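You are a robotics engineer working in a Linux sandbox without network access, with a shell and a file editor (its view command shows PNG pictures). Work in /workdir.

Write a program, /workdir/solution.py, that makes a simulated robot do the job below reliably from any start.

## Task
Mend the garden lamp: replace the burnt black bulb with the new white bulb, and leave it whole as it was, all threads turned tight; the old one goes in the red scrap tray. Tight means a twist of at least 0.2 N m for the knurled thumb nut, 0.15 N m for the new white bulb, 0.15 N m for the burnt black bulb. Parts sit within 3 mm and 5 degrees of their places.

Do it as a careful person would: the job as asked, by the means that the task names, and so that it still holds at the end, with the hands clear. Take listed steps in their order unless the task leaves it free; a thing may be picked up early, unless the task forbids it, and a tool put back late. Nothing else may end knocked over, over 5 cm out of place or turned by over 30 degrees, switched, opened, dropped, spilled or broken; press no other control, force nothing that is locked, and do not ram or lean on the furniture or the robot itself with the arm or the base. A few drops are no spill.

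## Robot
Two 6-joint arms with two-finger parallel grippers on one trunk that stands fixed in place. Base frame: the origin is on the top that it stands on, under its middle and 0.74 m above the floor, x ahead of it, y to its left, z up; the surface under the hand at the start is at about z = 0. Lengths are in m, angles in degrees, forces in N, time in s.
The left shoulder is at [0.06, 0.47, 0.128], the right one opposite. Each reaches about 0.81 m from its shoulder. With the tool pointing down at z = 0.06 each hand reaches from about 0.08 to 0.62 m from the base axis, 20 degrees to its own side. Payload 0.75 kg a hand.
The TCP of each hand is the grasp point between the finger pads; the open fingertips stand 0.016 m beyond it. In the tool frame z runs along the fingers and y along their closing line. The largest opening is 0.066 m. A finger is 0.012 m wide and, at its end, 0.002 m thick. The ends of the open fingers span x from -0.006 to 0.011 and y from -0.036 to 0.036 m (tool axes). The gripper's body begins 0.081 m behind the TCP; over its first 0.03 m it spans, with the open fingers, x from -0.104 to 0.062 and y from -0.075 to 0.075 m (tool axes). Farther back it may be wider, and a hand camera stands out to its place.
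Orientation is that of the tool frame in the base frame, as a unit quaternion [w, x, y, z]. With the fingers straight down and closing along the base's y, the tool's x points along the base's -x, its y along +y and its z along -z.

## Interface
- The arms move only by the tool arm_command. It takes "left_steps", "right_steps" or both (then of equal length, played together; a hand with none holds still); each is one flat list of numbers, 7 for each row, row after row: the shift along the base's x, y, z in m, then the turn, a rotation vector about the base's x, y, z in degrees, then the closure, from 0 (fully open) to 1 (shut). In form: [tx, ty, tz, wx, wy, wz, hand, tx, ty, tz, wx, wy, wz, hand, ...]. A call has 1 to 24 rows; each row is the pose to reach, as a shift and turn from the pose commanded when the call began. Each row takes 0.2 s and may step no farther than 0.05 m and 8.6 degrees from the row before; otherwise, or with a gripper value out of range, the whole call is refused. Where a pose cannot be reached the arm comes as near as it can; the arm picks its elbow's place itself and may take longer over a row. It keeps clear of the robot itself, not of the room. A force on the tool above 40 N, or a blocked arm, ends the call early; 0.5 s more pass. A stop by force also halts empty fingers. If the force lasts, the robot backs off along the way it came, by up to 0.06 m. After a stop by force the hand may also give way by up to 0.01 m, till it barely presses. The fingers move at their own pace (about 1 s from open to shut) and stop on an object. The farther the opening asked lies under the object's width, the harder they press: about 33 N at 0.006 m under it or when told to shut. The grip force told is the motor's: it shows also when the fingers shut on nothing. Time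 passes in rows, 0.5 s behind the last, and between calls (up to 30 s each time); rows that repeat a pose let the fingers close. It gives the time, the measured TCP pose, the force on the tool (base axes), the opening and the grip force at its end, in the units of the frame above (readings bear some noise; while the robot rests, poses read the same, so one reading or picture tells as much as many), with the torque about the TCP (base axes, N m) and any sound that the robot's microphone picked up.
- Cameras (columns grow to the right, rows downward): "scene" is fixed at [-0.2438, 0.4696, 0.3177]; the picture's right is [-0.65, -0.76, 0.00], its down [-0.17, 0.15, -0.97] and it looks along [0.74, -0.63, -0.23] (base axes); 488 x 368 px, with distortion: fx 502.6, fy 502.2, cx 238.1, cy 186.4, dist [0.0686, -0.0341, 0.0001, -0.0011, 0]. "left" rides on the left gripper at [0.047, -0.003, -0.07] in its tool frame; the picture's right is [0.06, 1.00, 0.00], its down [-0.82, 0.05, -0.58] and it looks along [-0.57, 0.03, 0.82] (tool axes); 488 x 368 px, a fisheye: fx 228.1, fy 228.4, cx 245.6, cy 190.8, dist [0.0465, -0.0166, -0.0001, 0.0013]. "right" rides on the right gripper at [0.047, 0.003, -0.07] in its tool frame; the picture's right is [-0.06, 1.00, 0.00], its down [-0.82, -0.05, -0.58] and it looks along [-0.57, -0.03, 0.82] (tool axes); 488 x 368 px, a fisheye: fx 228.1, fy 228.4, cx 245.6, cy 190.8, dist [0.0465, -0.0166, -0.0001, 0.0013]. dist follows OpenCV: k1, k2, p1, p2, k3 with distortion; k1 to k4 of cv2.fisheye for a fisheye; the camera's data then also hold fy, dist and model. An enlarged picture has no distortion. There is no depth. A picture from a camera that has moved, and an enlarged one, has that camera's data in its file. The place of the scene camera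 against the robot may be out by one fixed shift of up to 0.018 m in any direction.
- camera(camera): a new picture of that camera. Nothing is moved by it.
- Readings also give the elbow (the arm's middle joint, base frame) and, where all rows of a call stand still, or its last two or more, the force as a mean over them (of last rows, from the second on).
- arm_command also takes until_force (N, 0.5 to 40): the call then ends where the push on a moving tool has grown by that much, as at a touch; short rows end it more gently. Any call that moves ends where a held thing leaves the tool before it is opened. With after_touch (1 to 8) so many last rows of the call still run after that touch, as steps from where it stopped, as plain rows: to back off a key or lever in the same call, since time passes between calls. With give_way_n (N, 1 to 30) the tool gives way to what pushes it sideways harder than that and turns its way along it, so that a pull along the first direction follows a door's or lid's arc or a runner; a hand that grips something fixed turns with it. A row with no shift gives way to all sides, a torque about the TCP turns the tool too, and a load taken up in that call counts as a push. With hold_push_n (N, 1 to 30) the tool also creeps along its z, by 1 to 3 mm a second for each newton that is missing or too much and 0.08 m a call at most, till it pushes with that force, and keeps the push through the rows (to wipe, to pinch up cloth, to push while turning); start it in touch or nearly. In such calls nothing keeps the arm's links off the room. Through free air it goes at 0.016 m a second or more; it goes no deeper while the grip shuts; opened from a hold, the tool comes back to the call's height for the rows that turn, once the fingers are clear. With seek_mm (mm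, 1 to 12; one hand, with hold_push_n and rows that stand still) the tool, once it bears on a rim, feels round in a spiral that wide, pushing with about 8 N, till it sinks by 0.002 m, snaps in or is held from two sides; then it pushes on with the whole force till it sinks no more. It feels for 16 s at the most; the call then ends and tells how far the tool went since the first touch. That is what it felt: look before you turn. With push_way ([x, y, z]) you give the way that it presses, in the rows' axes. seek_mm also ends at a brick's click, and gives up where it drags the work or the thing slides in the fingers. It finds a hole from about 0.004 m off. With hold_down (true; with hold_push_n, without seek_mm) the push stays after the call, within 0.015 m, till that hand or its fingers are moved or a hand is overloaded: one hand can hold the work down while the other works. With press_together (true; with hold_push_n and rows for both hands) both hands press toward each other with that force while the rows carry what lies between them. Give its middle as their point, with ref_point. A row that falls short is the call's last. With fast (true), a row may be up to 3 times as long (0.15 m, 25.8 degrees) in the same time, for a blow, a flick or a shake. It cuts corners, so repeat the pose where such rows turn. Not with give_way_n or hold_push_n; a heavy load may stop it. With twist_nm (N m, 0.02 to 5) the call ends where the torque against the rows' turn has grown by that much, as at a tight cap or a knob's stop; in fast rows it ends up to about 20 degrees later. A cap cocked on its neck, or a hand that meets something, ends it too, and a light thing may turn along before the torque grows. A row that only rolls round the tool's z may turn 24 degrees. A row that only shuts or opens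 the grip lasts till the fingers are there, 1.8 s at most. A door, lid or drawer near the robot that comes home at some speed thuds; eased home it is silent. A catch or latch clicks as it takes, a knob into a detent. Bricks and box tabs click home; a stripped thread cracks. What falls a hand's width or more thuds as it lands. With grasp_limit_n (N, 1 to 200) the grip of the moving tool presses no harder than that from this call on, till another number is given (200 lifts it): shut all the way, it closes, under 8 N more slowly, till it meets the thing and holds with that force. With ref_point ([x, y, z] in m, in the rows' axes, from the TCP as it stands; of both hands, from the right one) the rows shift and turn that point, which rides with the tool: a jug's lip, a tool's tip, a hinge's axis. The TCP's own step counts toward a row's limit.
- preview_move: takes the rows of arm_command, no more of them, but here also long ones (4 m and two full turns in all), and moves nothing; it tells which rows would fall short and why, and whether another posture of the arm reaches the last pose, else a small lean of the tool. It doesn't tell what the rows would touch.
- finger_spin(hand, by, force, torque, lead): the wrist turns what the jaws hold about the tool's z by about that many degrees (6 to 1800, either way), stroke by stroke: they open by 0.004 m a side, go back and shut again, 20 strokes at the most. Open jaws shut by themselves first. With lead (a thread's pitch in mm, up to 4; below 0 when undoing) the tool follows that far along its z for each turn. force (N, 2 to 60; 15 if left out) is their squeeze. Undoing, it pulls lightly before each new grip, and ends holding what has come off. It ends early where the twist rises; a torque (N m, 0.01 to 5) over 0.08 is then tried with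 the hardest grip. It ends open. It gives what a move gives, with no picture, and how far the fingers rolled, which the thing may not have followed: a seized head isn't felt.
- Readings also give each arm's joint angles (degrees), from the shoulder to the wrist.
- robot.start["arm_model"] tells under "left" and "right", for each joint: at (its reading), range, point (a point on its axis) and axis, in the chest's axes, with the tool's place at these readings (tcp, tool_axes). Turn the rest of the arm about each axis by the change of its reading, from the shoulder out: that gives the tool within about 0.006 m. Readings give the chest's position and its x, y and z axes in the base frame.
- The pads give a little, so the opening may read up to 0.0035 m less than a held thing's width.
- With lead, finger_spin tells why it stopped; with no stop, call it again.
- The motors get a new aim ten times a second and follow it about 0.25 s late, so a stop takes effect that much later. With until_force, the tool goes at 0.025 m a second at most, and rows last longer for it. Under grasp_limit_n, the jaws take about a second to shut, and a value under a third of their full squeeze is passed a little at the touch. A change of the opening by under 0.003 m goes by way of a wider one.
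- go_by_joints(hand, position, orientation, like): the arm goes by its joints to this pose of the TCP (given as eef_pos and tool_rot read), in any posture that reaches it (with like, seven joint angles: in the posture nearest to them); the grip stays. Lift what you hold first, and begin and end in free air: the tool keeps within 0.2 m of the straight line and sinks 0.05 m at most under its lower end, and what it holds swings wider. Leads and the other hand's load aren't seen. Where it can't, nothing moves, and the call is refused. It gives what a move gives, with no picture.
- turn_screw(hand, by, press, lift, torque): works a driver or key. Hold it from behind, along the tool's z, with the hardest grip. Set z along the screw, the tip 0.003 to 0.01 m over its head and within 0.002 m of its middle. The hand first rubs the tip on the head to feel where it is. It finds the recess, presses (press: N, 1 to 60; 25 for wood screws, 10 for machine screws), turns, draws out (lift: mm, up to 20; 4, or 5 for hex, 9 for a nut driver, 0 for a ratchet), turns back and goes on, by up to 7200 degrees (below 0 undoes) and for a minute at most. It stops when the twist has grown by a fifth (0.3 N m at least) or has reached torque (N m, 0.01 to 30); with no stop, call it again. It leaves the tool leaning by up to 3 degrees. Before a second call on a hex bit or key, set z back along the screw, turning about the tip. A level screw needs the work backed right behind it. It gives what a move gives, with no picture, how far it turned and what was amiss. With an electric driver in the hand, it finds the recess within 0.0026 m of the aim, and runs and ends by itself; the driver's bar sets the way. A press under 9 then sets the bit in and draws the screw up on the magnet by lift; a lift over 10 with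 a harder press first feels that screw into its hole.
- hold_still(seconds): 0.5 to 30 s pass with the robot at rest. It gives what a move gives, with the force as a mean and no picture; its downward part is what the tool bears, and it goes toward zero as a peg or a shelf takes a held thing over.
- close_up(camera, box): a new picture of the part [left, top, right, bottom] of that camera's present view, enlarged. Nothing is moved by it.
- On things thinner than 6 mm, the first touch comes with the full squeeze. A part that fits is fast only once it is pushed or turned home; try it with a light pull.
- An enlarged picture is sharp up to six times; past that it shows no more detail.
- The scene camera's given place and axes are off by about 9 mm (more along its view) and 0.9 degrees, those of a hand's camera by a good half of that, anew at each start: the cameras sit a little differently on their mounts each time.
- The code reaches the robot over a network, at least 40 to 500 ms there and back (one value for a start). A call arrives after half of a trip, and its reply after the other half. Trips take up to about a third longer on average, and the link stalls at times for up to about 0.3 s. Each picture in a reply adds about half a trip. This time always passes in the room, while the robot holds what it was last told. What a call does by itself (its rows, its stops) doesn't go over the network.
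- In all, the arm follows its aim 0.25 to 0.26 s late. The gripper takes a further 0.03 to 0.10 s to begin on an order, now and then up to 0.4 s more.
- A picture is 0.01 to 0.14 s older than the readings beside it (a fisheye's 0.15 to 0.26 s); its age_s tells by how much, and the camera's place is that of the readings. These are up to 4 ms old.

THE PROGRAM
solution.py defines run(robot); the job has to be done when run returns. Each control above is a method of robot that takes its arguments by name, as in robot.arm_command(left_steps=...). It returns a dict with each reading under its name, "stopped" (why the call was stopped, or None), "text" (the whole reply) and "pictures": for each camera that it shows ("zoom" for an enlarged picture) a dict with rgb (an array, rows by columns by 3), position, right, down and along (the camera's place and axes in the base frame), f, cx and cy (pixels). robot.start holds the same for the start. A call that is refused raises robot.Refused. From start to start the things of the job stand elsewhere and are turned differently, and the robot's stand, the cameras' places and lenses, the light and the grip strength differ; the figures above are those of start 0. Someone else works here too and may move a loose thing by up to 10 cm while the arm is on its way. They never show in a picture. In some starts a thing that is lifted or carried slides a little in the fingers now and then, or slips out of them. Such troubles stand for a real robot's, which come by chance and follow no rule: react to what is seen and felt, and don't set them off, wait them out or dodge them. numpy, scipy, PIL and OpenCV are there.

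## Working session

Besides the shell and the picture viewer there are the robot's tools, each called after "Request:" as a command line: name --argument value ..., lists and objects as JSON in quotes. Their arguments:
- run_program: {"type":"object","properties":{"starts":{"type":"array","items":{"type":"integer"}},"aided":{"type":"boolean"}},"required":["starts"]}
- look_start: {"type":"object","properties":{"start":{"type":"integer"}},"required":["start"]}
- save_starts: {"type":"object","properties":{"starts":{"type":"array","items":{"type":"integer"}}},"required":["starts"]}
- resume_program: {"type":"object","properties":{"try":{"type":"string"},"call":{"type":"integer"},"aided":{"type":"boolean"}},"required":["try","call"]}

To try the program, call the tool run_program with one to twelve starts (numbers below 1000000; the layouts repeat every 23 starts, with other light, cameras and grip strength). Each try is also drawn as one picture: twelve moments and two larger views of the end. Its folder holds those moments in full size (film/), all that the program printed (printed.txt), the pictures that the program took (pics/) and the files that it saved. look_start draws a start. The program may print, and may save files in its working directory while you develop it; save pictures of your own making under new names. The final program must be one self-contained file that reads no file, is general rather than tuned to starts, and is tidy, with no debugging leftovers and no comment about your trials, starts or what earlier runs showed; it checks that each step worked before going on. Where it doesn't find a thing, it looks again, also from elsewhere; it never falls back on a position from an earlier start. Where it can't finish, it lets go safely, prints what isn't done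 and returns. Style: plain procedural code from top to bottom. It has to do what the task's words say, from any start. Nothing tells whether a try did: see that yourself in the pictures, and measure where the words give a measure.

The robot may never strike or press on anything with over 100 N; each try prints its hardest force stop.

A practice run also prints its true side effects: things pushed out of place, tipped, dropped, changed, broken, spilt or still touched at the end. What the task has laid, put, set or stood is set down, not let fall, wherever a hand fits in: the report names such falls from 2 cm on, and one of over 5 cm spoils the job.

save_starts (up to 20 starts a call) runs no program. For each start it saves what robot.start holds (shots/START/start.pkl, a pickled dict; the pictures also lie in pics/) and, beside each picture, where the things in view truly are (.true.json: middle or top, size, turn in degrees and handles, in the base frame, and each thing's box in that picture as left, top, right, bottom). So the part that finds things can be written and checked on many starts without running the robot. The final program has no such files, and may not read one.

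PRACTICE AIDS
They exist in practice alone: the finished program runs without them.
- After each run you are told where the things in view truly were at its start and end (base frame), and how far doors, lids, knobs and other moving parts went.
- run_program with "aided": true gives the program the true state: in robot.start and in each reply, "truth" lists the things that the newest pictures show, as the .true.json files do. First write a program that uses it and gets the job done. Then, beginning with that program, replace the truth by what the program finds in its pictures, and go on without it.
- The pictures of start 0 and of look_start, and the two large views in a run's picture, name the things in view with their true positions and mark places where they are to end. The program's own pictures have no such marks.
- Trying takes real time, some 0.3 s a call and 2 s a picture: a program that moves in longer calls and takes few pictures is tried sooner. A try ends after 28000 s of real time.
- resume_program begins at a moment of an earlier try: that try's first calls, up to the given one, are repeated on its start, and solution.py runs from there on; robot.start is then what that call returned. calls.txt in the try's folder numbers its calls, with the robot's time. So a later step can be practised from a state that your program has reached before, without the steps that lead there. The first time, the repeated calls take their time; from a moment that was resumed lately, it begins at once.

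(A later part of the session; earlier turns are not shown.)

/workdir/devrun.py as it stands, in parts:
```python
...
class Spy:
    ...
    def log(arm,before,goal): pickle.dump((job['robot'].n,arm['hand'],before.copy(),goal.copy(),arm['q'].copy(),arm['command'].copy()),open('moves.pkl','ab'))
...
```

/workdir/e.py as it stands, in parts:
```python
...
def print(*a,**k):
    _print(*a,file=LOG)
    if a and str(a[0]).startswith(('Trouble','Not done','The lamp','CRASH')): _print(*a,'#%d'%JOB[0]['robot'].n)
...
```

```bash
cd /workdir && cat > t23.py <<'E'
# compact put_on traces
import sys,re
for run in sys.argv[1:]:
    out=''; z=[]
    for l in open('/workdir/runs/%s/log.txt'%run):
        w=l.replace('[',' ').replace(']',' ').replace(',',' ').split()
        if not w: continue
        if w[0]=='lower': z.append(float(w[3]))
        elif w[0]=='put_on':
            k=w.index('True') if 'True' in w else w.index('False'); x,y,h=[float(v) for v in w[k+1:k+4]]; a,b=[float(v) for v in w[k+4:k+6]]
            if not out.endswith(' ') : out+=' '+''.join(w[1:k])+': '
            out+='%s(%.1f,%.1f,%.1f%s%s) '%('v%d'%len(z) if z else '',x,y,h,' t%d'%(a*a+b*b)**.5 if a*a+b*b>4 else '','' if w[k]=='True' else ' NOLAMP'); z=[]
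        elif w[0] in('DONE','Trouble'): out=out.rstrip()+(' !' if w[0]=='Trouble' else '')+('\n' if out and not out.endswith('\n') else ''); z=[]
        elif w[0]=='fit' and w[2]!='lamp' and not out.endswith(' '): z=[]
    print('==',run); print(re.sub('\n+','\n',out).strip('\n'))
E
python3 t23.py 031_start2 031_start21 031_start22 031_start1 031_start5 | cut -c1-600
```

```text
== 031_start2
 newbulb: (1.4,-0.1,42.6) v5(0.7,-0.3,20.9) v8(0.3,-0.0,0.3) glass: (-0.9,0.0,90.6) v7(-1.1,0.9,79.7) v7(1.5,-0.2,9.9) v5(-0.6,0.5,11.6) v5(-1.8,1.2,0.8)
 guard: (-0.2,-0.3,104.7) v5(-0.3,0.7,84.1) v7(-0.2,-0.5,18.3) v8(-0.0,0.2,0.3)
 nuta: (1.3,-0.7,22.6) v5(-0.1,0.4,8.5) v4(0.4,0.2,3.0 t7) (0.5,2.2,24.8) v5(-0.5,0.6,9.3) v3(-0.1,0.7,4.0 t6) !
 nuta: (0.0,0.4,25.3) v5(1.0,-0.5,7.4) v4(-0.1,0.3,8.8) v4(0.4,-0.5,0.4)
 nutb: (-2.8,-0.1,28.7) v5(-1.2,-0.2,8.8) v4(0.2,-0.7,7.9) v4(0.4,-0.2,0.7)
== 031_start21
 !
 newbulb: (-1.6,-0.4,42.6) v2(-1.0,1.5,18.6) v5(0.1,-0.1,19.9) v3(-0.7,-0.5,15.0) (-1.1,0.6,33.7) v6(0.3,0.5,20.6) v3(-1.0,-1.5,14.0) (1.3,0.9,36.6) v2(1.2,0.1,34.1) v3(1.3,-1.1,17.4) v5(-0.8,1.1,17.6) v9(0.8,-1.4,1.2) glass: (2.4,-2.0,104.4) v7(-0.1,1.9,80.2) v10(0.3,0.2,9.4) v5(0.7,-0.2,0.3)
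 guard: (1.7,-1.6,96.1) v5(0.3,0.1,82.9) v8(-0.1,-0.7,12.7) v6(0.8,-0.3,-0.1)
 nuta: (-0.4,0.0,27.5) v4(-1.3,0.6,9.1) v4(0.1,0.2,8.8) v3(0.4,0.9,3.4) (-1.4,-1.3,26.5) v6(3.6,1.3,9.0) v5(0.7,1.0,5.1) v3(-0.1,0.5,1.1)
 nutb: (-0.9,0.9,24.4) v7(0.5,0.4,7.7) v3(0.7,0.2,2.4) (2.1,-1.9,24.5) v5(1.2,-0.2,9.1) v6(-2.0,-0.8,7.5 t3) v4(1.2,-0.6,8.0) v3(-0.2,-0.4,3.4) !
 nutb: (-2.6,0.3,22.8) v4(0.7,-1.4,9.9) v4(0.3,0.3,8.7) v5(-0.3,0.4,0.4)
== 031_start22
 newbulb: (-3.9,-0.2,37.7) v4(0.8,-1.1,15.4) v4(2.2,1.1,26.6) v8(0.8,0.7,18.7) v2(1.3,0.9,15.5) (1.7,1.4,36.7) v10(1.5,-0.1,17.9) v4(0.2,-0.2,20.6) v1(0.3,0.1,21.1) (-1.0,1.0,37.1) v8(0.4,-0.5,16.1) v1(0.2,0.3,16.0) (0.5,-0.5,37.1) v6(-0.3,-0.0,19.8) v9(0.2,0.5,0.0) glass: (1.5,-3.1,96.5) v7(-1.5,2.5,82.1) v6(-0.5,0.5,80.0) v7(-0.1,-0.9,11.3) v5(-0.2,0.8,0.3)
 guard: (0.7,2.7,102.5) v4(-1.0,-0.6,86.1) v8(-0.6,-0.5,16.9) v5(-0.7,0.2,7.5) (-1.6,1.3,106.3) v9(-0.4,-1.1,83.7) v7(-0.1,-0.6,17.1) v5(-1.1,0.5,6.6) !
 guard: (1.6,1.7,101.7) v5(0.3,-0.1,82.7) v10(0.7,-0.3,17.3) v8(-0.3,0.2,0.1)
 nuta: (0.4,0.5,29.6) v5(0.2,-0.1,3.9) v2(-0.3,0.5,0.6)
 nutb: (2.2,-5.8,35.5) v5(1.2,-0.6,5.9) v6(-0.1,0.4,6.3) v3(-0.1,0.1,0.7)
== 031_start1
 ! newbulb: (-0.9,0.3,39.0) v6(-0.6,-0.2,21.0) v10(-0.2,0.4,-0.2) glass: (-2.5,-2.1,99.8) v5(-0.3,0.3,80.2) v9(-0.9,-0.5,8.8) v5(0.8,-0.7,0.2)
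 guard: (-3.5,-0.2,97.9) v4(-1.5,0.3,79.0) v2(-1.7,-1.0,49.6) v4(-0.3,-0.7,16.2) v8(0.2,-0.4,0.4)
 nuta: (1.4,0.6,23.6) v6(0.2,-0.4,7.8) v4(-0.1,0.6,0.7)
 nutb: (1.4,-0.4,25.8) v9(0.5,0.9,7.6) v4(0.6,-0.3,0.1)
== 031_start5
 newbulb: (-0.8,-0.5,37.3) v6(-1.0,1.1,17.9) v5(-0.8,0.8,18.4) v2(-0.3,-0.3,15.9) (0.1,-1.0,39.2) v9(-1.1,0.4,17.5) v4(-0.1,0.6,18.9) v7(-0.1,0.7,0.5) glass: (-1.2,-0.2,98.7) v6(-0.5,-0.5,78.1) v9(-1.3,-0.8,7.7) v3(-0.4,-0.2,10.4) v5(-0.3,1.4,0.4)
 guard: (-1.0,1.0,98.1) v6(-0.1,0.5,84.9) v8(0.0,0.4,17.6) v7(-0.3,0.1,0.6)
 nuta: (1.4,2.3,25.5) v7(0.3,0.7,6.8) v4(0.3,0.7,0.2)
 nutb: (-0.5,0.7,27.5) v5(-0.4,-0.5,8.0) v3(-0.3,0.7,3.4) (-0.2,0.9,26.7) v5(-0.5,-0.9,7.9) v3(0.0,-0.6,1.1)
```

```bash
cd /workdir && wc -l src/*.py && cat build.sh && cat full.py devrun.py ed.py
```

```text
   94 src/a_geom.py
   60 src/b_mesh.py
  103 src/c_parts.py
  156 src/d_fit.py
   99 src/e_kin.py
  204 src/f_move.py
  170 src/g_look.py
  102 src/h_way.py
  142 src/i_find.py
  347 src/j_hand.py
  258 src/k_job.py
 1735 total
#!/bin/bash
# build.sh exp.py [state.pkl]
cd /workdir; cat src/[a-y]_*.py devrun.py > solution.py
if [ -n "$2" ]; then echo "BLOB='$(base64 -w0 $2)'" >> solution.py; else echo "BLOB=None" >> solution.py; fi
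cat $1 >> solution.py; python3 -m py_compile solution.py

import sys, traceback, builtins
LOG=open('log.txt','w',buffering=1); _print=builtins.print
def print(*a,**k):
    _print(*a,file=LOG)
    if a and str(a[0]).startswith(('Trouble','Not done','The lamp','CRASH')): _print(*a,'#%d'%JOB[0]['robot'].n)
_run,_new,JOB=run,new_job,[]
def new_job(robot):
    global STEPS
    if BLOB:
        job=restore(robot.r,BLOB); take_readings(job,robot.start); STEPS=STEPS[job.get('ndone',0):]
    else: job=_new(robot); dev_hooks(job)
    job['verbose']=1; JOB.append(job)
    def done(what):
        job['ndone']=job.get('ndone',0)+1
        print('DONE',what,belief(job),'|',tr(job,*NAMES)); save(job,'s%02d'%job['ndone'])
    job['done']=done
    return job
_back=back_off
def back_off(job):
    save(job,'t%d'%job['robot'].n); print('BACK',belief(job),'|',tr(job,*NAMES)); _back(job)
def run(robot):
    t0=time.time()
    try: _run(Spy(robot))
    except Exception: print('CRASH',traceback.format_exc()[-700:]); save(JOB[0],'crash')
    _print('steps',JOB[0].get('ndone'),'calls',JOB[0]['robot'].n,'sim',JOB[0]['robot'].time,'real',round(time.time()-t0))


import pickle, time, os
np.set_printoptions(suppress=True,precision=1,linewidth=170)
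class Spy:
    def __init__(s,robot,n=0): s.r=robot; s.start=robot.start; s.Refused=robot.Refused; s.n=n; s.truth=robot.start.get('truth',[]); s.t0=time.time(); s.time=0
    def __getattr__(s,name):
        def f(**kw):
            r=getattr(s.r,name)(**kw); s.n+=1; s.last=r
            if 'truth' in r: s.truth=r['truth']
            s.time=r.get('time',s.time)
            extra=[l for l in r['text'].split('\n') if not l.startswith(('left_','right_','chest','time','taken')) and 'joints allow' not in l and 'f, cx and cy' not in l]
            if extra or r['stopped']: print('   #%d %s:'%(s.n,name),' | '.join(extra)[:330], '' if not r['stopped'] else 'STOP '+str(r['stopped'])[:40])
            return r
        return f
NAMES={'body':'cast lamp body','guard':'wire lamp guard','glass':'lamp glass','nut':'knurled thumb nut','old':'burnt black bulb','new':'new white bulb','tray':'red scrap tray'}
def tr(job,*names):
    return ' '.join('%s%s y%d t%s'%(n,(np.array(t['centre'])*1000).round().astype(int).tolist(),t['yaw'],t.get('tilt')) for n in names for t in job['robot'].truth if t['name']==NAMES[n] and 'centre' in t).replace(', ',',')
def dev_hooks(job):
    def note(tag,arm,pic,shape,found,others):
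        n=job['robot'].n
        im=cv2.resize(pic['rgb'][:,:,::-1],None,fx=2,fy=2,interpolation=cv2.INTER_CUBIC)
        L=outline(pic,shape,found['T'],others,2.5)
        cols=[(0,0,0),(255,255,0),(255,0,255),(0,255,255),(0,0,255),(255,128,0),(0,128,255),(0,255,0),(0,0,0)]
        for p,m in zip(L['uv'],L['material']):
            q=np.round(2*p+0.5).astype(int); im[q[1]:q[1]+2,q[0]:q[0]+2]=cols[m]
        cv2.putText(im,'%d %s %.2f %d'%(n,tag,found['share'],found['count']),(10,30),0,0.9,(255,255,255),2)
        if job.get('verbose'): print('    fit #%d %s %.2f %d'%(n,tag,found['share'],found['count']))
        cv2.imwrite('o%04d_%s.jpg'%(n,tag.replace(' ','')),im,[1,85])
        rec=dict(tag=tag,n=n,hand=arm['hand'],pic={k:v for k,v in pic.items() if k not in('float','soft','rgb')},T=found['T'],share=found['share'],count=found['count'],eye=eye(arm),mount=arm['mount'],gap=arm['gap'],parts=dict(job['parts']),seated=list(job['seated']),lamp=job.get('lamp'),q=arm['q'].copy(),truth=job['robot'].truth,png=cv2.imencode('.png',pic['rgb'])[1])
        pickle.dump(rec,open('fits.pkl','ab'))
    job['note']=note
    def log(arm,before,goal): pickle.dump((job['robot'].n,arm['hand'],before.copy(),goal.copy(),arm['q'].copy(),arm['command'].copy()),open('moves.pkl','ab'))
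    job['log']=log
    def trace(arm,e):
        if job.get('verbose') and e is not None: print('      lower',np.round(np.r_[e[:3]*1000,np.degrees(e[3:])],1).tolist())
    job['trace']=trace
    job['say']=lambda *a: print('  ',*[round(v,4) if isinstance(v,float) else v for v in a],'#%d t%.0f'%(job['robot'].n,job['robot'].time))
def save(job,tag):
    print('== saved',tag,'call',job['robot'].n,'t',job['robot'].time,'real',round(time.time()-job['robot'].t0))
    pickle.dump((job['robot'].n,{k:v for k,v in job.items() if k not in('robot','note','log','trace','say','done')}),open('state_%s.pkl'%tag.replace(' ','_'),'wb'))
def restore(robot,blob):
    import base64
    n,job=pickle.loads(base64.b64decode(blob)); job['robot']=Spy(robot,n); dev_hooks(job); return job
def rel(job,arm):
    T=inv(job['lamp'])@tool(arm); return '%s tilt %s'%(T[:3,3]*1000,np.degrees(T[:2,2]))
def belief(job,*names):
    return ' '.join('%s:%s%s y%d'%(n,job['parts'][n][0],(place_of(job,n)[:3,3]*1000).round(1).tolist(),heading(place_of(job,n)[:3,0])) for n in names or job['parts']).replace(', ',',')
def show_map(job,tag):
    im=np.zeros(CELLS.shape,np.uint8); im[job['mat']]=(0,90,0); im[job['free']]=(0,200,0); im[job['paper']&~job['mat']]=(255,255,255); im[...,2]=np.maximum(im[...,2],job['hill']*900)
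    im=cv2.resize(im.transpose(1,0,2)[::-1],None,fx=5,fy=5,interpolation=cv2.INTER_NEAREST)
    for x,y,r,t in discs_of(job,[]): cv2.circle(im,(int(x*500+2),int((0.59-y)*500+2)),int(r*500),(0,255,255),1)
    cv2.imwrite('map_%s.png'%tag,im)
def sub(f,a,b,c=1):
    s=open('/workdir/src/'+f).read(); assert s.count(a)>=1,(f,a); open('/workdir/src/'+f,'w').write(s.replace(a,b) if c==0 else s.replace(a,b,c))
def between(f,a,b,new):
    s=open('/workdir/src/'+f).read(); i=s.index(a); j=s.index(b,i) if b else len(s)
    open('/workdir/src/'+f,'w').write(s[:i]+new+s[j:])
```

```bash
cd /workdir && cat src/k_job.py
```

```text
# ---------------------------------------------------------------- the job

def new_job(robot):
    start, seated = robot.start, ['body', 'guard', 'glass', 'nut a', 'nut b']
    job = {'robot': robot, 'arms': {hand: make_arm(start, hand) for hand in SLOT}, 'x': np.zeros(len(SPREAD)),
           'P': np.diag(SPREAD**2), 'lamp': pose((0.3, 0, -1)), 'seated': seated,
           'parts': {name: ('lamp', pose() if name == 'body' else on_lamp(name, 'seat')) for name in seated + ['old bulb']},
           'hill': np.zeros(CELLS.shape[:2]), **{key: np.zeros(CELLS.shape[:2], bool) for key in ('free', 'mat', 'paper')}}
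    job['note'] = job['log'] = job['trace'] = job['say'] = job['done'] = lambda *a: None
    take_readings(job, start)
    for hand, arm in job['arms'].items():
        nominal = inv(read_pose(start, hand)) @ camera_pose(start['pictures'][hand])
        arm.update(nominal=nominal, mount=nominal, offset=np.zeros(6), sag=np.zeros(6), closure=0.0, knocked=False)
        set_aim(arm, chain(arm, arm['q'])[0])
    return job


def seen_height(job, arm, name):
    """Looks at a part on the lamp and tells how high its foot is."""
    locate(job, arm, name)
    return job['parts'][name][1][2, 3]


def take_hold(job, name):
    return reach_for(job, name, lambda: turning_grip(job, name))


def unscrew(job, name):
    """Turns a part until it lies loose at the start of its thread."""
    part, arm, turn = PARTS[name], take_hold(job, name), 360 / PARTS[name]['pitch']
    job['seated'] = [n for n in job['seated'] if n != name]
    strokes(job, arm, name, -90, part['force'])
    for attempt in range(8):
        left = part['rest'] - seen_height(job, arm, name)
        job['say']('unscrew', name, left, off_centre(job, arm, name) * 1000, arm['gap'])
        if not centred(job, arm, name, 1.6):
            arm = take_hold(job, name)
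        needed = 1.2 * (max(left, 0) + 0.0013) + 80 / turn
        strokes(job, arm, name, -min(needed, 0.0048) * turn, part['spin'])
        if needed < 0.0048:
            return
    raise Trouble('the %s does not come undone' % name)


def put_on(job, arm, name):
    """Carries a held part to the lamp, lowers it on to its seat, looking before each narrow passage, and lets go."""
    part = PARTS[name]
    gates = [level for level in ('clear', 'entry') if level in part]
    for attempt in range(6):
        first = cheapest(seat_poses(job, arm, name, job['parts'][name][1]), 'the %s cannot be brought to the lamp' % name)[1]
        facing, planned = standing(inv(job['lamp']) @ first @ job['parts'][name][1])[:3, :3], job['lamp']

        def aim(level, height):
            return raised(job['lamp'] @ on_lamp(name, level) @ pose(R=facing), height) @ inv(job['parts'][name][1])

        def look():
            pic = snap(job, arm)
            there = see_lamp(job, arm, pic)
            holding(job, arm, name, pic)
            miss = inv(on_lamp(name, 'rest') @ pose(R=facing)) @ inv(job['lamp']) @ place_of(job, name)
            job['say']('put_on', name, there, np.round(miss[:3, 3] * 1000, 1), np.degrees(rotvec(miss)).round(1))
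            return there, norm(miss[:2, 3]) + 0.066 * abs(rotvec(miss)[2]) * bool(part['period']), miss[2, 3]

        travel(job, arm, leaned(arm, aim(gates[0], 0.022)))
        if not look()[0]:
            find(job, 'body')
        if norm(twist(planned, job['lamp'])[:3]) > 0.012 or norm(twist(planned, job['lamp'])[3:]) > 0.1:
            continue
        for level in gates:
            for trial in range(4):
                lower(job, arm, aim(level, 0.0035), job['parts'][name][1][:3, 3], 0.004, 0.0007)
                if look()[1] < (0.0022 if level == 'clear' else 0.0011) + 0.0002 * trial:
                    break
                move(job, arm, aim(level, 0.015), 0.006)
        lower(job, arm, aim('rest', -0.002), job['parts'][name][1][:3, 3], 0.003, steer=False)
        if look()[2] < 0.0022:
            return let_go(job, arm, name, 'lamp')
        move(job, arm, aim(gates[0], 0.01), 0.006)
        if arm['knocked'] and 'bulb' not in name:
            set_down(job, arm, name, table_poses)
            break
        arm['knocked'] = True
    raise Trouble('the %s does not go on to its seat' % name)


def run_down(job, name):
    """Spins a part down its thread until it is nearly home."""
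    part, arm = PARTS[name], take_hold(job, name)
    for attempt in range(6):
        left = seen_height(job, arm, name) - part['seat']
        job['say']('screw', name, left, off_centre(job, arm, name) * 1000)
        if left < max(part['spare'] + 0.0013, 0.003):
            return
        if not centred(job, arm, name, 1.6):
            arm = take_hold(job, name)
        strokes(job, arm, name, min(left - part['spare'], 0.0048) / part['pitch'] * 360, part['spin'])
    raise Trouble('the %s does not run down its thread' % name)


def wring(job, arm, name, limit):
    """Turns a part on with a firm grip until a twist of limit has stopped the wrist twice running. Tells whether it has."""
    part, start = PARTS[name], arm['window'][0]
    end, loose = min(arm['window'][1], start + part['sweep']), closure_for(part['width'] + 0.007)
    keep_on(job, arm, name)
    roll(job, arm, [(start, loose)])
    shut, stops = grip(job, arm, name, part['wring']), 0
    stroke = [(angle, shut) for angle in np.linspace(start, end, int((end - start) / part['pace']) + 2)]
    stroke += [(end, shut), (end, loose), (start, loose)]
    for _ in range(16):
        count = 1 if stops else 24 // (len(stroke) + int((end - start) / 23.8))
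        if roll(job, arm, stroke * count, twist_nm=limit):
            stops = 0
            turned(job, name, 0.8 * count * (end - start))
        else:
            stops += 'torque' in arm['stop']
            roll(job, arm, [(arm['command'][5], loose), (start, loose)])
        job['say']('tighten', name, stops)
        keep_on(job, arm, name)
        if stops == 2 or not centred(job, arm, name, (2.2, 2.2, 1.4)):
            break
    for _ in range(part['extra'] * (stops == 2)):
        roll(job, arm, stroke)
        keep_on(job, arm, name)
    roll(job, arm, [(arm['command'][5], loose), (np.mean(arm['window']), loose)])
    return stops == 2 and off_centre(job, arm, name)[2] > -1.4 * part['slack'][2]


def tighten(job, name):
    """Makes a part tight, and checks that it has gone all the way home."""
    if holder_of(job, name) != 'lamp':
        put_back(job, name)
    for attempt in range(5):
        arm = take_hold(job, name)
        if wring(job, arm, name, PARTS[name]['tight'] * (1 - 0.05 * attempt)) and seen_height(job, arm, name) < PARTS[name]['seat'] + 0.0025:
            return note_seated(job, name)
    raise Trouble('the %s does not get tight' % name)


def note_seated(job, name):
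    job['parts'][name] = 'lamp', on_lamp(name, 'seat')
    job['seated'].append(name)


def take_off(job, name, goals):
    """Takes a part off the lamp and sets it down at one of the goals."""
    for attempt in range(3):
        if holder_of(job, name) == 'lamp' and 'pitch' in PARTS[name]:
            unscrew(job, name)
        arm = pick(job, name, goals)
        if arm is not None:
            set_down(job, arm, name, goals)
            return arm
    raise Trouble('the %s does not come off' % name)


def set_aside(job, name):
    """Takes a part off the lamp and stands it on the table."""
    if holder_of(job, name) == 'table':
        find(job, name)
    if holder_of(job, name) != 'table':
        locate(job, take_off(job, name, table_poses), name)


def black_in_tray(job, arm, turn):
    """Looks into the tray and tells whether something as big and black as the old bulb lies there."""
    pic = view_from(job, arm, place_of(job, 'tray')[:3, 3], 0.18, turn, 0.02)
    if pic is None:
        return False
    see_part(job, arm, pic, 'tray')
    inside = np.stack(np.meshgrid(np.arange(-0.055, 0.056, 0.005), np.arange(-0.065, 0.066, 0.005), [0.022]), -1)[:, :, 0]
    P, masks = apply(inv(eye(arm)) @ place_of(job, 'tray'), inside), colours(pic)
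    black = sample((masks[BLACK] & ~masks[RED]).astype(np.float32), project(pic, P)) > 0.5
    bare = first_hit(moved(inv(arm['mount']), finger_shape(arm['gap'])), unit(P[black]))[0] > 1
    job['say']('black', bare.sum() * 0.005**2 * 1e4)
    return bare.sum() * 0.005**2 > 0.0007


def scrap(job, name):
    """Takes a bulb out of the lamp and lays it in the tray."""
    if name not in job['parts']:
        name = 'fallen ' + name
    arm = take_off(job, name, tray_poses)
    part = job['parts'].pop(name)
    if not any(black_in_tray(job, arm, turn) for turn in (0, 70, -70)):
        job['parts'][name] = part
        raise Trouble('the %s is not in the tray' % name)


def put_back(job, name):
    """Puts a part in its place on the lamp, and runs it down if it has a thread."""
    if name not in job['parts']:
        take_up(job, name)
    if 'pitch' in PARTS[name]:
        if holder_of(job, name) != 'lamp':
            put_on(job, pick(job, name, seat_poses), name)
        return run_down(job, name)
    arm = pick(job, name, seat_poses)
    put_on(job, arm, name)
    locate(job, arm, name)
    job['say']('sits', name, (job['parts'][name][1][:3, 3] - on_lamp(name, 'seat')[:3, 3]) * 1000)
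    if norm(job['parts'][name][1][:3, 3] - on_lamp(name, 'seat')[:3, 3]) > 0.004:
        raise Trouble('the %s does not sit in its place' % name)
    note_seated(job, name)


def back_off(job):
    """Lifts any hand that is down among the parts, and brings an arm with a twisted wrist back to its usual posture."""
    for arm in job['arms'].values():
        if not held_by(job, arm) and arm['squeeze'] > 2:
            set_gap(job, arm, arm['gap'] + 0.01)
        if tool(arm)[2, 3] < HIGH - 0.01:
            rise(job, arm, 0.03 if held_by(job, arm) else HIGH - tool(arm)[2, 3])
        if abs(arm['q'][3]) > 100 or arm['q'][4] < 5:
            rise(job, arm, 0.08)
            jump(job, arm, joints_for(arm, raised(standby(arm), 0.04)))


def retire(job):
    """Sets down whatever is still held and takes the hands away."""
    for arm in job['arms'].values():
        if held_by(job, arm):
            set_down(job, arm, held_by(job, arm), table_poses)
        park(job, arm)


STEPS = [('find the lamp, the new bulb and the tray', survey),
         *[('take the %s off' % name, set_aside, name) for name in ('nut a', 'nut b', 'guard', 'glass')],
         ('put the old bulb in the tray', scrap, 'old bulb'),
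         ('put the new bulb in', put_back, 'new bulb'), ('tighten the new bulb', tighten, 'new bulb'),
         *[('put the %s on' % name, put_back, name) for name in ('glass', 'guard', 'nut a', 'nut b')],
         *[('tighten the %s' % name, tighten, name) for name in ('nut b', 'nut a')],
         ('take the hands away', retire)]


def succeeds(job, what, step, *arguments):
    """Tries a step up to five times."""
    for attempt in range(5):
        try:
            if attempt:
                back_off(job)
            step(job, *arguments)
            job['done'](what)
            return True
        except (Trouble, job['robot'].Refused) as trouble:
            print('Trouble while trying to %s: %s' % (what, trouble))
    return False


def run(robot):
    job = new_job(robot)
    for index, step in enumerate(STEPS):
        if not succeeds(job, *step):
            succeeds(job, *STEPS[-1])
            print('Not done:', '; '.join(step[0] for step in STEPS[index:]))
            return
    print('The lamp is mended.')
```

```bash
cd /workdir && cat src/j_hand.py
```

```text
# ---------------------------------------------------------------- choosing grips

LEANS = (0, 9, 18, 27, 36, 45)
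STIFFNESS = 5200     # newtons of squeeze for each metre that the fingers are asked to be narrower than they can


def yaw_of(T):
    return heading(T[:3, 1]) - 90


def lean_of(T):
    return np.degrees(np.arccos(min(1, -T[2, 2])))


def grip_pose(name, T, yaw, lean):
    """The tool's pose that grips a part whose pose is T."""
    R = upright(yaw, lean)
    return pose(apply(T, (0, 0, PARTS[name]['grip'])) - R @ PARTS[name]['pad'], R)


def placing(held, foot, yaw):
    """The tool's pose, at this yaw, that stands a held part upright with its foot at this point."""
    return pose(foot, rot_z(yaw - yaw_of(inv(held)))) @ inv(held)


def lift_of(name):
    """How far a part has to rise from its seat to be clear of the lamp."""
    return PARTS[name].get('clear', PARTS[name]['entry'] + 0.002) + 0.006 - PARTS[name]['rest']


def pose_cost(job, arm, T, name, lift, at_lamp):
    """How awkward it is to work on a part with the tool at T and to rise from there; inf if it cannot be done."""
    spare = stretch(arm, raised(T, lift))
    q = joints_for(arm, T) if spare > 0.005 else None
    if q is None:
        return np.inf
    discs = discs_of(job, [name, 'tray'] + (lamp_parts(job) if at_lamp else []))
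    points = apply(T, hand_points(PARTS[name]['opening']))
    room = clearance(job, points, discs)
    if room < 0.002 or points[:, 2].min() < 0:
        return np.inf
    blind = 'fallen' in name and not job['mat'][cell_of(points[points[:, 2] < 0.035])].all()
    return ((abs(q[5]) / 170)**2 + 3 * max(0, 1 - room / 0.025) + 2 * max(0, 1 - spare / 0.025) + 2 * max(0, 1 - q[4] / 40)
            + 8 * blind + max(0, lean_of(T) - 40) / 2)


def facing_lamp(job, name):
    """Yaws at which the fingers fit beside the guard at a nut, each with its departure from the best."""
    yaw = heading(-PARTS[name]['x'] * job['lamp'][:3, 0])
    return [(yaw + off, off) for off in (0, -8, 8, -16, 16)]


def all_round(arm, p):
    return [(bearing(arm, p) + off, 0) for off in range(-150, 151, 30)]


def seat_poses(job, arm, name, held):
    """Tool poses that would put a held part loose on its seat, each with a cost."""
    seat = job['lamp'] @ on_lamp(name, 'rest')
    if 'pitch' not in PARTS[name]:
        poses = [(seat @ pose(R=rot_z(a)) @ inv(held), 30 * bool(a)) for a in (0, 180)]
    else:
        yaws = facing_lamp(job, name) if 'x' in PARTS[name] else all_round(arm, seat[:3, 3])
        poses = [(placing(held, seat[:3, 3], yaw), abs(off) / 10) for yaw, off in yaws]
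    return [(cost + pose_cost(job, arm, T, name, lift_of(name), True), T) for T, cost in poses]


def tray_poses(job, arm, name, held):
    """Tool poses that would lay a held bulb in the tray, with its tip on the floor unless it is held lying; each with a cost."""
    centre, upright_bulb, poses = place_of(job, 'tray')[:3, 3], 'pitch' in PARTS[name], []
    for yaw, _ in all_round(arm, centre):
        out = rot_z(yaw)
        T = placing(held, centre + 0.02 * upright_bulb * out[:, 0] + (0, 0, 0.004), yaw)
        foot = apply(T, held[:3, 3])
        T = pose(foot, spin(out[:, 1], -upright_bulb * max(0, 40 - lean_of(T)))) @ pose(-foot) @ T
        poses.append((pose_cost(job, arm, T, name, 0.04, False), T))
    return poses


def table_poses(job, arm, name, held):
    """Tool poses that would stand a held part on bare mat, clear of all else and near the lamp; each with a cost."""
    part, discs = PARTS[name], discs_of(job, [])
    radius, top = max(abs(x) + r for x, r, _ in part['discs']), max(top for _, _, top in part['discs'])
    bare = ndimage.distance_transform_edt(np.pad(job['free'], 1))[1:-1, 1:-1] * CELL - radius
    apart = (np.linalg.norm(CELLS[:, :, None, :2] - discs[:, :2], axis=-1) - discs[:, 2]).min(-1) - radius
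    reach = np.linalg.norm(CELLS - arm['point'][1] * (1, 1, 0), axis=-1)
    cost = (np.linalg.norm(CELLS[..., :2] - place_of(job, name)[:2, 3], axis=-1) / 0.1 + 3 * np.maximum(0, 1 - bare / 0.03)
            + 5 * np.maximum(0, 1 - apart / (0.06 if top > 0.05 else 0.045)) + np.maximum(0, abs(reach - 0.37) - 0.1) / 0.03)
    cost[(bare < 0.005) | (apart < 0.012) | (CELLS[..., 0] < 0.1)] = np.inf
    poses = []
    for _ in range(6):
        best = np.unravel_index(np.argmin(cost), cost.shape)
        for yaw, _ in all_round(arm, CELLS[best]):
            T = placing(held, CELLS[best], yaw)
            turn = abs(wrap(yaw - yaw_of(tool(arm)))) / 360
            poses.append((cost[best] + turn + pose_cost(job, arm, T, name, 0.05, False), T))
        cost[np.linalg.norm(CELLS - CELLS[best], axis=-1) < 0.04] = np.inf
    return poses


def handy_poses(job, arm, name, held):
    """Tool poses that would lay a fallen bulb where it can be gripped aslant from the globe's end; each with a cost."""
    return [(cost + pose_cost(job, arm, grip_pose(name, T @ held, heading((T @ held)[:3, 0]), 45), name, 0.05, False), T)
            for cost, T in table_poses(job, arm, name, held)]


def cheapest(options, failure):
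    best = min(options, key=lambda option: option[0], default=[np.inf])
    if best[0] == np.inf:
        raise Trouble(failure)
    return best


def carrying_grips(job, name, goals):
    """Costs, arms, yaws and leans with which to pick a part up so that it can be put down at one of the goals."""
    T, at_lamp, options = standing(place_of(job, name)), holder_of(job, name) == 'lamp', []
    for lean in LEANS:
        for arm in job['arms'].values():
            if name == 'guard':
                yaws = [(heading(T[:3, 0]) + a, 15 * (a % 180 == 0)) for a in (0, 90, 180, 270)]
            elif PARTS[name]['period']:
                yaws = [(heading(T[:3, 0]) + a, 0) for a in (0, 180)]
            else:
                yaws = facing_lamp(job, name) if at_lamp and 'x' in PARTS[name] else all_round(arm, T[:3, 3])
            onward = None
            for yaw, off in yaws:
                G = grip_pose(name, T, yaw, lean)
                cost = pose_cost(job, arm, G, name, lift_of(name) if at_lamp else 0.01, at_lamp)
                if cost < np.inf and (onward is None or 'pitch' not in PARTS[name]):
                    onward = min(c for c, _ in goals(job, arm, name, inv(G) @ T))
                away = min(1, norm(tool(arm)[:3, 3] - G[:3, 3]) / 0.3)
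                options.append((cost + (onward or 0) + abs(off) / 10 + lean / 6 + away, arm, yaw, lean))
        if min(option[0] for option in options) < (lean + 9) / 6:
            break
    return options


def turning_grip(job, name):
    """The arm and yaw with which to turn a threaded part; notes between which angles its wrist may roll."""
    T, options = standing(place_of(job, name)), []
    nut, gap = 'x' in PARTS[name], PARTS[name]['opening']
    for arm in job['arms'].values():
        for yaw, off in facing_lamp(job, name) if nut else all_round(arm, T[:3, 3]):
            G = grip_pose(name, job['lamp'] @ on_lamp(name, 'rest'), yaw, 0)
            cost = pose_cost(job, arm, G, name, 0.004, True)
            if cost < np.inf:
                middle, (least, most) = joints_for(arm, G)[5] + off, arm['range'][5] + (3, -3)
                half = 23.5 if nut else 47
                low = max(least, middle - half - 6, min(middle - half, most - 2 * half))
                high = min(most, middle + half + 6, low + 2 * half)
                discs = discs_of(job, lamp_parts(job))
                room = min(clearance(job, apply(G @ pose(R=rot_z(a)), hand_points(gap)), discs) for a in np.linspace(-half, half, 5))
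                away = min(1, norm(tool(arm)[:3, 3] - G[:3, 3]) / 0.3)
                cost += 3 * (2 * half / (high - low) - 1) + abs(off) / 10 + away + 9 * max(0, 1 - room / 0.015)
                options.append((cost, arm, yaw, (low, high)))
    _, arm, yaw, arm['window'] = cheapest(options, 'no arm can turn the %s' % name)
    return arm, yaw, 0


# ---------------------------------------------------------------- handling parts

def grip(job, arm, name, force):
    """Shuts the fingers on a part with about this force. Gives the closure."""
    gap = PARTS[name]['width'] - force / STIFFNESS
    for _ in range(3):
        set_gap(job, arm, gap)
        if force > 25 or abs(arm['squeeze'] - force) < 0.25 * force:
            break
        gap += (arm['squeeze'] - force) / STIFFNESS
    return arm['closure']


def off_centre(job, arm, name):
    """Where the part's gripping point lies from its place between the pads, in the tool's frame."""
    return apply(inv(tool(arm)) @ place_of(job, name), (0, 0, PARTS[name]['grip'])) - PARTS[name]['pad']


def centred(job, arm, name, slack=1.0):
    return (np.abs(off_centre(job, arm, name)) < np.multiply(slack, PARTS[name]['slack'])).all()


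def rise(job, arm, height, pace=0.012):
    """Goes straight up from whatever posture the arm is in, leaning the tool where the reach ends."""
    here, path = tool(arm), [arm['q'] + arm['offset']]
    for h in np.linspace(0, height, int(height / pace) + 2)[1:]:
        with suppress(Trouble):
            q = solve(arm, leaned(arm, raised(here, h)), path[-1])
            path.append(path[-1] if q is None else q)
    follow(job, arm, [q - arm['offset'] for q in path[1:]])


def reach_for(job, name, choose):
    """Brings an open hand round a part, looking on the way and starting anew if it has moved. Gives the arm."""
    part = PARTS[name]
    over = max(top for _, _, top in part['discs']) - part['grip'] + 0.016 - part['pad'][2] + 0.008
    for attempt in range(6):
        arm, yaw, lean = choose()
        planned = place_of(job, name)

        def aim(height=0.0):
            return raised(grip_pose(name, standing(place_of(job, name)), yaw, lean), height)

        def still_there():
            before = tool(arm)
            locate(job, arm, name)
            shift = twist(planned, place_of(job, name))
            return norm(shift[:3]) < 0.015 and abs(shift[5]) < 0.1 and norm(twist(before, tool(arm))[:3]) < 0.005

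        use(job, arm)
        away = twist(tool(arm), aim())
        if norm(away[:2]) > 0.006 or abs(away[2]) > over + 0.02 or norm(away[3:5]) > 0.1:
            back = max(0, HIGH - aim(over + 0.015)[2, 3]) / np.cos(np.radians(lean))
            travel(job, arm, leaned(arm, aim(over + 0.015) @ pose((0, 0, -back))))
            set_gap(job, arm, part['opening'])
            if not still_there():
                continue
            move(job, arm, leaned(arm, aim(over + 0.012)), 0.022)
            lower(job, arm, leaned(arm, aim(over)), part['pad'], 0.006, 0.0015)
        else:
            set_gap(job, arm, part['opening'])
            play_rows(job, arm, roll_rows(arm, [(joints_for(arm, aim())[5], arm['closure'])]))
        for trial in range(3):
            if not still_there():
                break
            tilt = norm(twist(tool(arm), aim())[3:5])
            if centred(job, arm, name, 1 + 0.3 * trial) and tilt < 0.03 + 0.01 * trial:
                return arm
            if tool(arm)[2, 3] < aim(0.005)[2, 3] or tilt > 0.03:
                move(job, arm, aim(0.015), 0.006)
            lower(job, arm, aim(), part['pad'], 0.005, 0.0012)
    raise Trouble('the hand could not be brought round the %s' % name)


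def holding(job, arm, name, pic):
    """Checks by squeeze and gap that a part is still in the hand, and sees how it lies there."""
    if arm['squeeze'] < 2 or arm['gap'] < PARTS[name]['width'] - 0.012:
        T = place_of(job, name)
        job['parts'][name] = 'table', pose((*T[:2, 3], 0), standing(T)[:3, :3])
        raise Trouble('the %s has left the hand' % name)
    see_part(job, arm, pic, name)


def held_fast(job, arm, pic, before, height):
    """Whether the lamp has held the hand back, or come along with it, on a lift by this height from the pose before."""
    shape, others = lamp_shape(job), around(job, arm, job['seated'])
    stayed, followed = inv(eye(arm)) @ job['lamp'], inv(before @ arm['mount']) @ job['lamp']
    found = best_fit(fit(pic, shape, T, others, [3, 3, 3, 4, 4, 4], (3, 1.5, 0.8)) for T in (stayed, followed))
    job['note']('follows', arm, pic, shape, found, others)
    near = apply(inv(job['lamp']), before[:3, 3]) * (1, 1, 0) + (0, 0, 0.03)
    risen, lifted = apply(eye(arm) @ found['T'], near)[2] - apply(job['lamp'], near)[2], tool(arm)[2, 3] - before[2, 3]
    job['say']('risen', risen, lifted)
    return lifted < 0.4 * height or risen > max(0.0025, 0.4 * lifted)


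def pick(job, name, goals):
    """Grips a loose part and lifts it clear. Gives the arm, or None if a light pull shows that it is still fast."""
    if holder_of(job, name) in job['arms']:
        return job['arms'][holder_of(job, name)]
    arm = reach_for(job, name, lambda: cheapest(carrying_grips(job, name, goals), 'no arm can carry the %s' % name)[1:])
    part, at_lamp, arm['knocked'] = PARTS[name], holder_of(job, name) == 'lamp', False
    threaded = at_lamp and 'pitch' in part
    grip(job, arm, name, part['force'])
    before = tool(arm)
    job['parts'][name] = arm['hand'], inv(before) @ place_of(job, name)
    job['seated'] = [n for n in job['seated'] if n != name]
    for height in [0.007] * threaded + [lift_of(name) if at_lamp else 0.012]:
        move(job, arm, raised(before, height), 0.003 if threaded else 0.006)
        pic = snap(job, arm)
        if threaded and held_fast(job, arm, pic, before, height):
            lower(job, arm, before, part['pad'], steer=False)
            let_go(job, arm, name, 'lamp')
            return None
    holding(job, arm, name, pic)
    chart(job, arm, pic)
    return arm


def let_go(job, arm, name, holder):
    T = place_of(job, name)
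    job['parts'][name] = holder, inv(job['lamp']) @ T if holder == 'lamp' else standing(T)
    set_gap(job, arm, PARTS[name]['opening'])


def set_down(job, arm, name, goals):
    """Carries a held part to the best of the goals, lowers it till it bears and lets go."""
    _, T = cheapest(goals(job, arm, name, job['parts'][name][1]), 'there is no room for the %s' % name)
    foot, tray = apply(T, job['parts'][name][1][:3, 3]), place_of(job, 'tray')
    if goals is tray_poses:
        pic = view_from(job, arm, tray[:3, 3], 0.18)
        if pic is None or not see_part(job, arm, pic, 'tray'):
            find(job, 'tray')
        if norm(twist(tray, place_of(job, 'tray'))[:2]) > 0.015:
            raise Trouble('the tray has been moved')
    travel(job, arm, raised(T, 0.04))
    holding(job, arm, name, snap(job, arm))
    point = job['parts'][name][1][:3, 3]
    T = pose(foot - apply(T, point)) @ T
    move(job, arm, raised(T, 0.018), 0.012)
    lower(job, arm, raised(T, -0.006), point, 0.003, steer=False)
    job['trace'](arm, None)
    let_go(job, arm, name, 'table')


def take_up(job, name):
    """Picks a fallen bulb up so that it can be turned upright, laying it handier first if the hand cannot get at it."""
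    fallen = 'fallen ' + name

    def seats(job, arm, _, held):
        return seat_poses(job, arm, name, held @ LYING)

    if holder_of(job, fallen) != 'table' or min(option[0] for option in carrying_grips(job, fallen, seats)) > 13:
        set_down(job, pick(job, fallen, handy_poses), fallen, handy_poses)
    hand = pick(job, fallen, seats)['hand']
    job['parts'][name] = hand, job['parts'].pop(fallen)[1] @ LYING


def roll(job, arm, plan, **options):
    return play_rows(job, arm, roll_rows(arm, plan), **options)


def keep_on(job, arm, name):
    steady(job, arm, grip_pose(name, standing(place_of(job, name)), yaw_of(tool(arm)), 0))
    job['say']('keep', name, off_centre(job, arm, name) * 1000, np.degrees(tool(arm)[:2, 2]), arm['sag'][[1, 2, 4]], arm['gap'])


def turned(job, name, degrees):
    """Notes how far a part has gone along its thread with this turn of the fingers."""
    part, T = PARTS[name], job['parts'][name][1]
    job['parts'][name] = 'lamp', at_height(T, np.clip(T[2, 3] - 0.9 * degrees / 360 * part['pitch'], part['seat'], part['rest']))


def strokes(job, arm, name, degrees, force):
    """Turns a part by about so many degrees, clockwise if positive, stroke by stroke."""
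    start, end = arm['window'] if degrees > 0 else arm['window'][::-1]
    keep_on(job, arm, name)
    roll(job, arm, [(start, arm['closure'])])
    shut, loose = grip(job, arm, name, force), closure_for(PARTS[name]['width'] + 0.007)
    count, most = int(abs(degrees / (end - start))) + 1, 24 // (2 * int(abs(end - start) / 23.8) + 4)
    stroke = [(start + degrees / count, shut)] * 2 + [(start, loose)] * 2
    for first in range(0, count, most):
        if not roll(job, arm, stroke * min(most, count - first)):
            break
        turned(job, name, degrees / count * min(most, count - first))
        keep_on(job, arm, name)
    roll(job, arm, [(arm['command'][5], loose), ((start + end) / 2, loose)])
```

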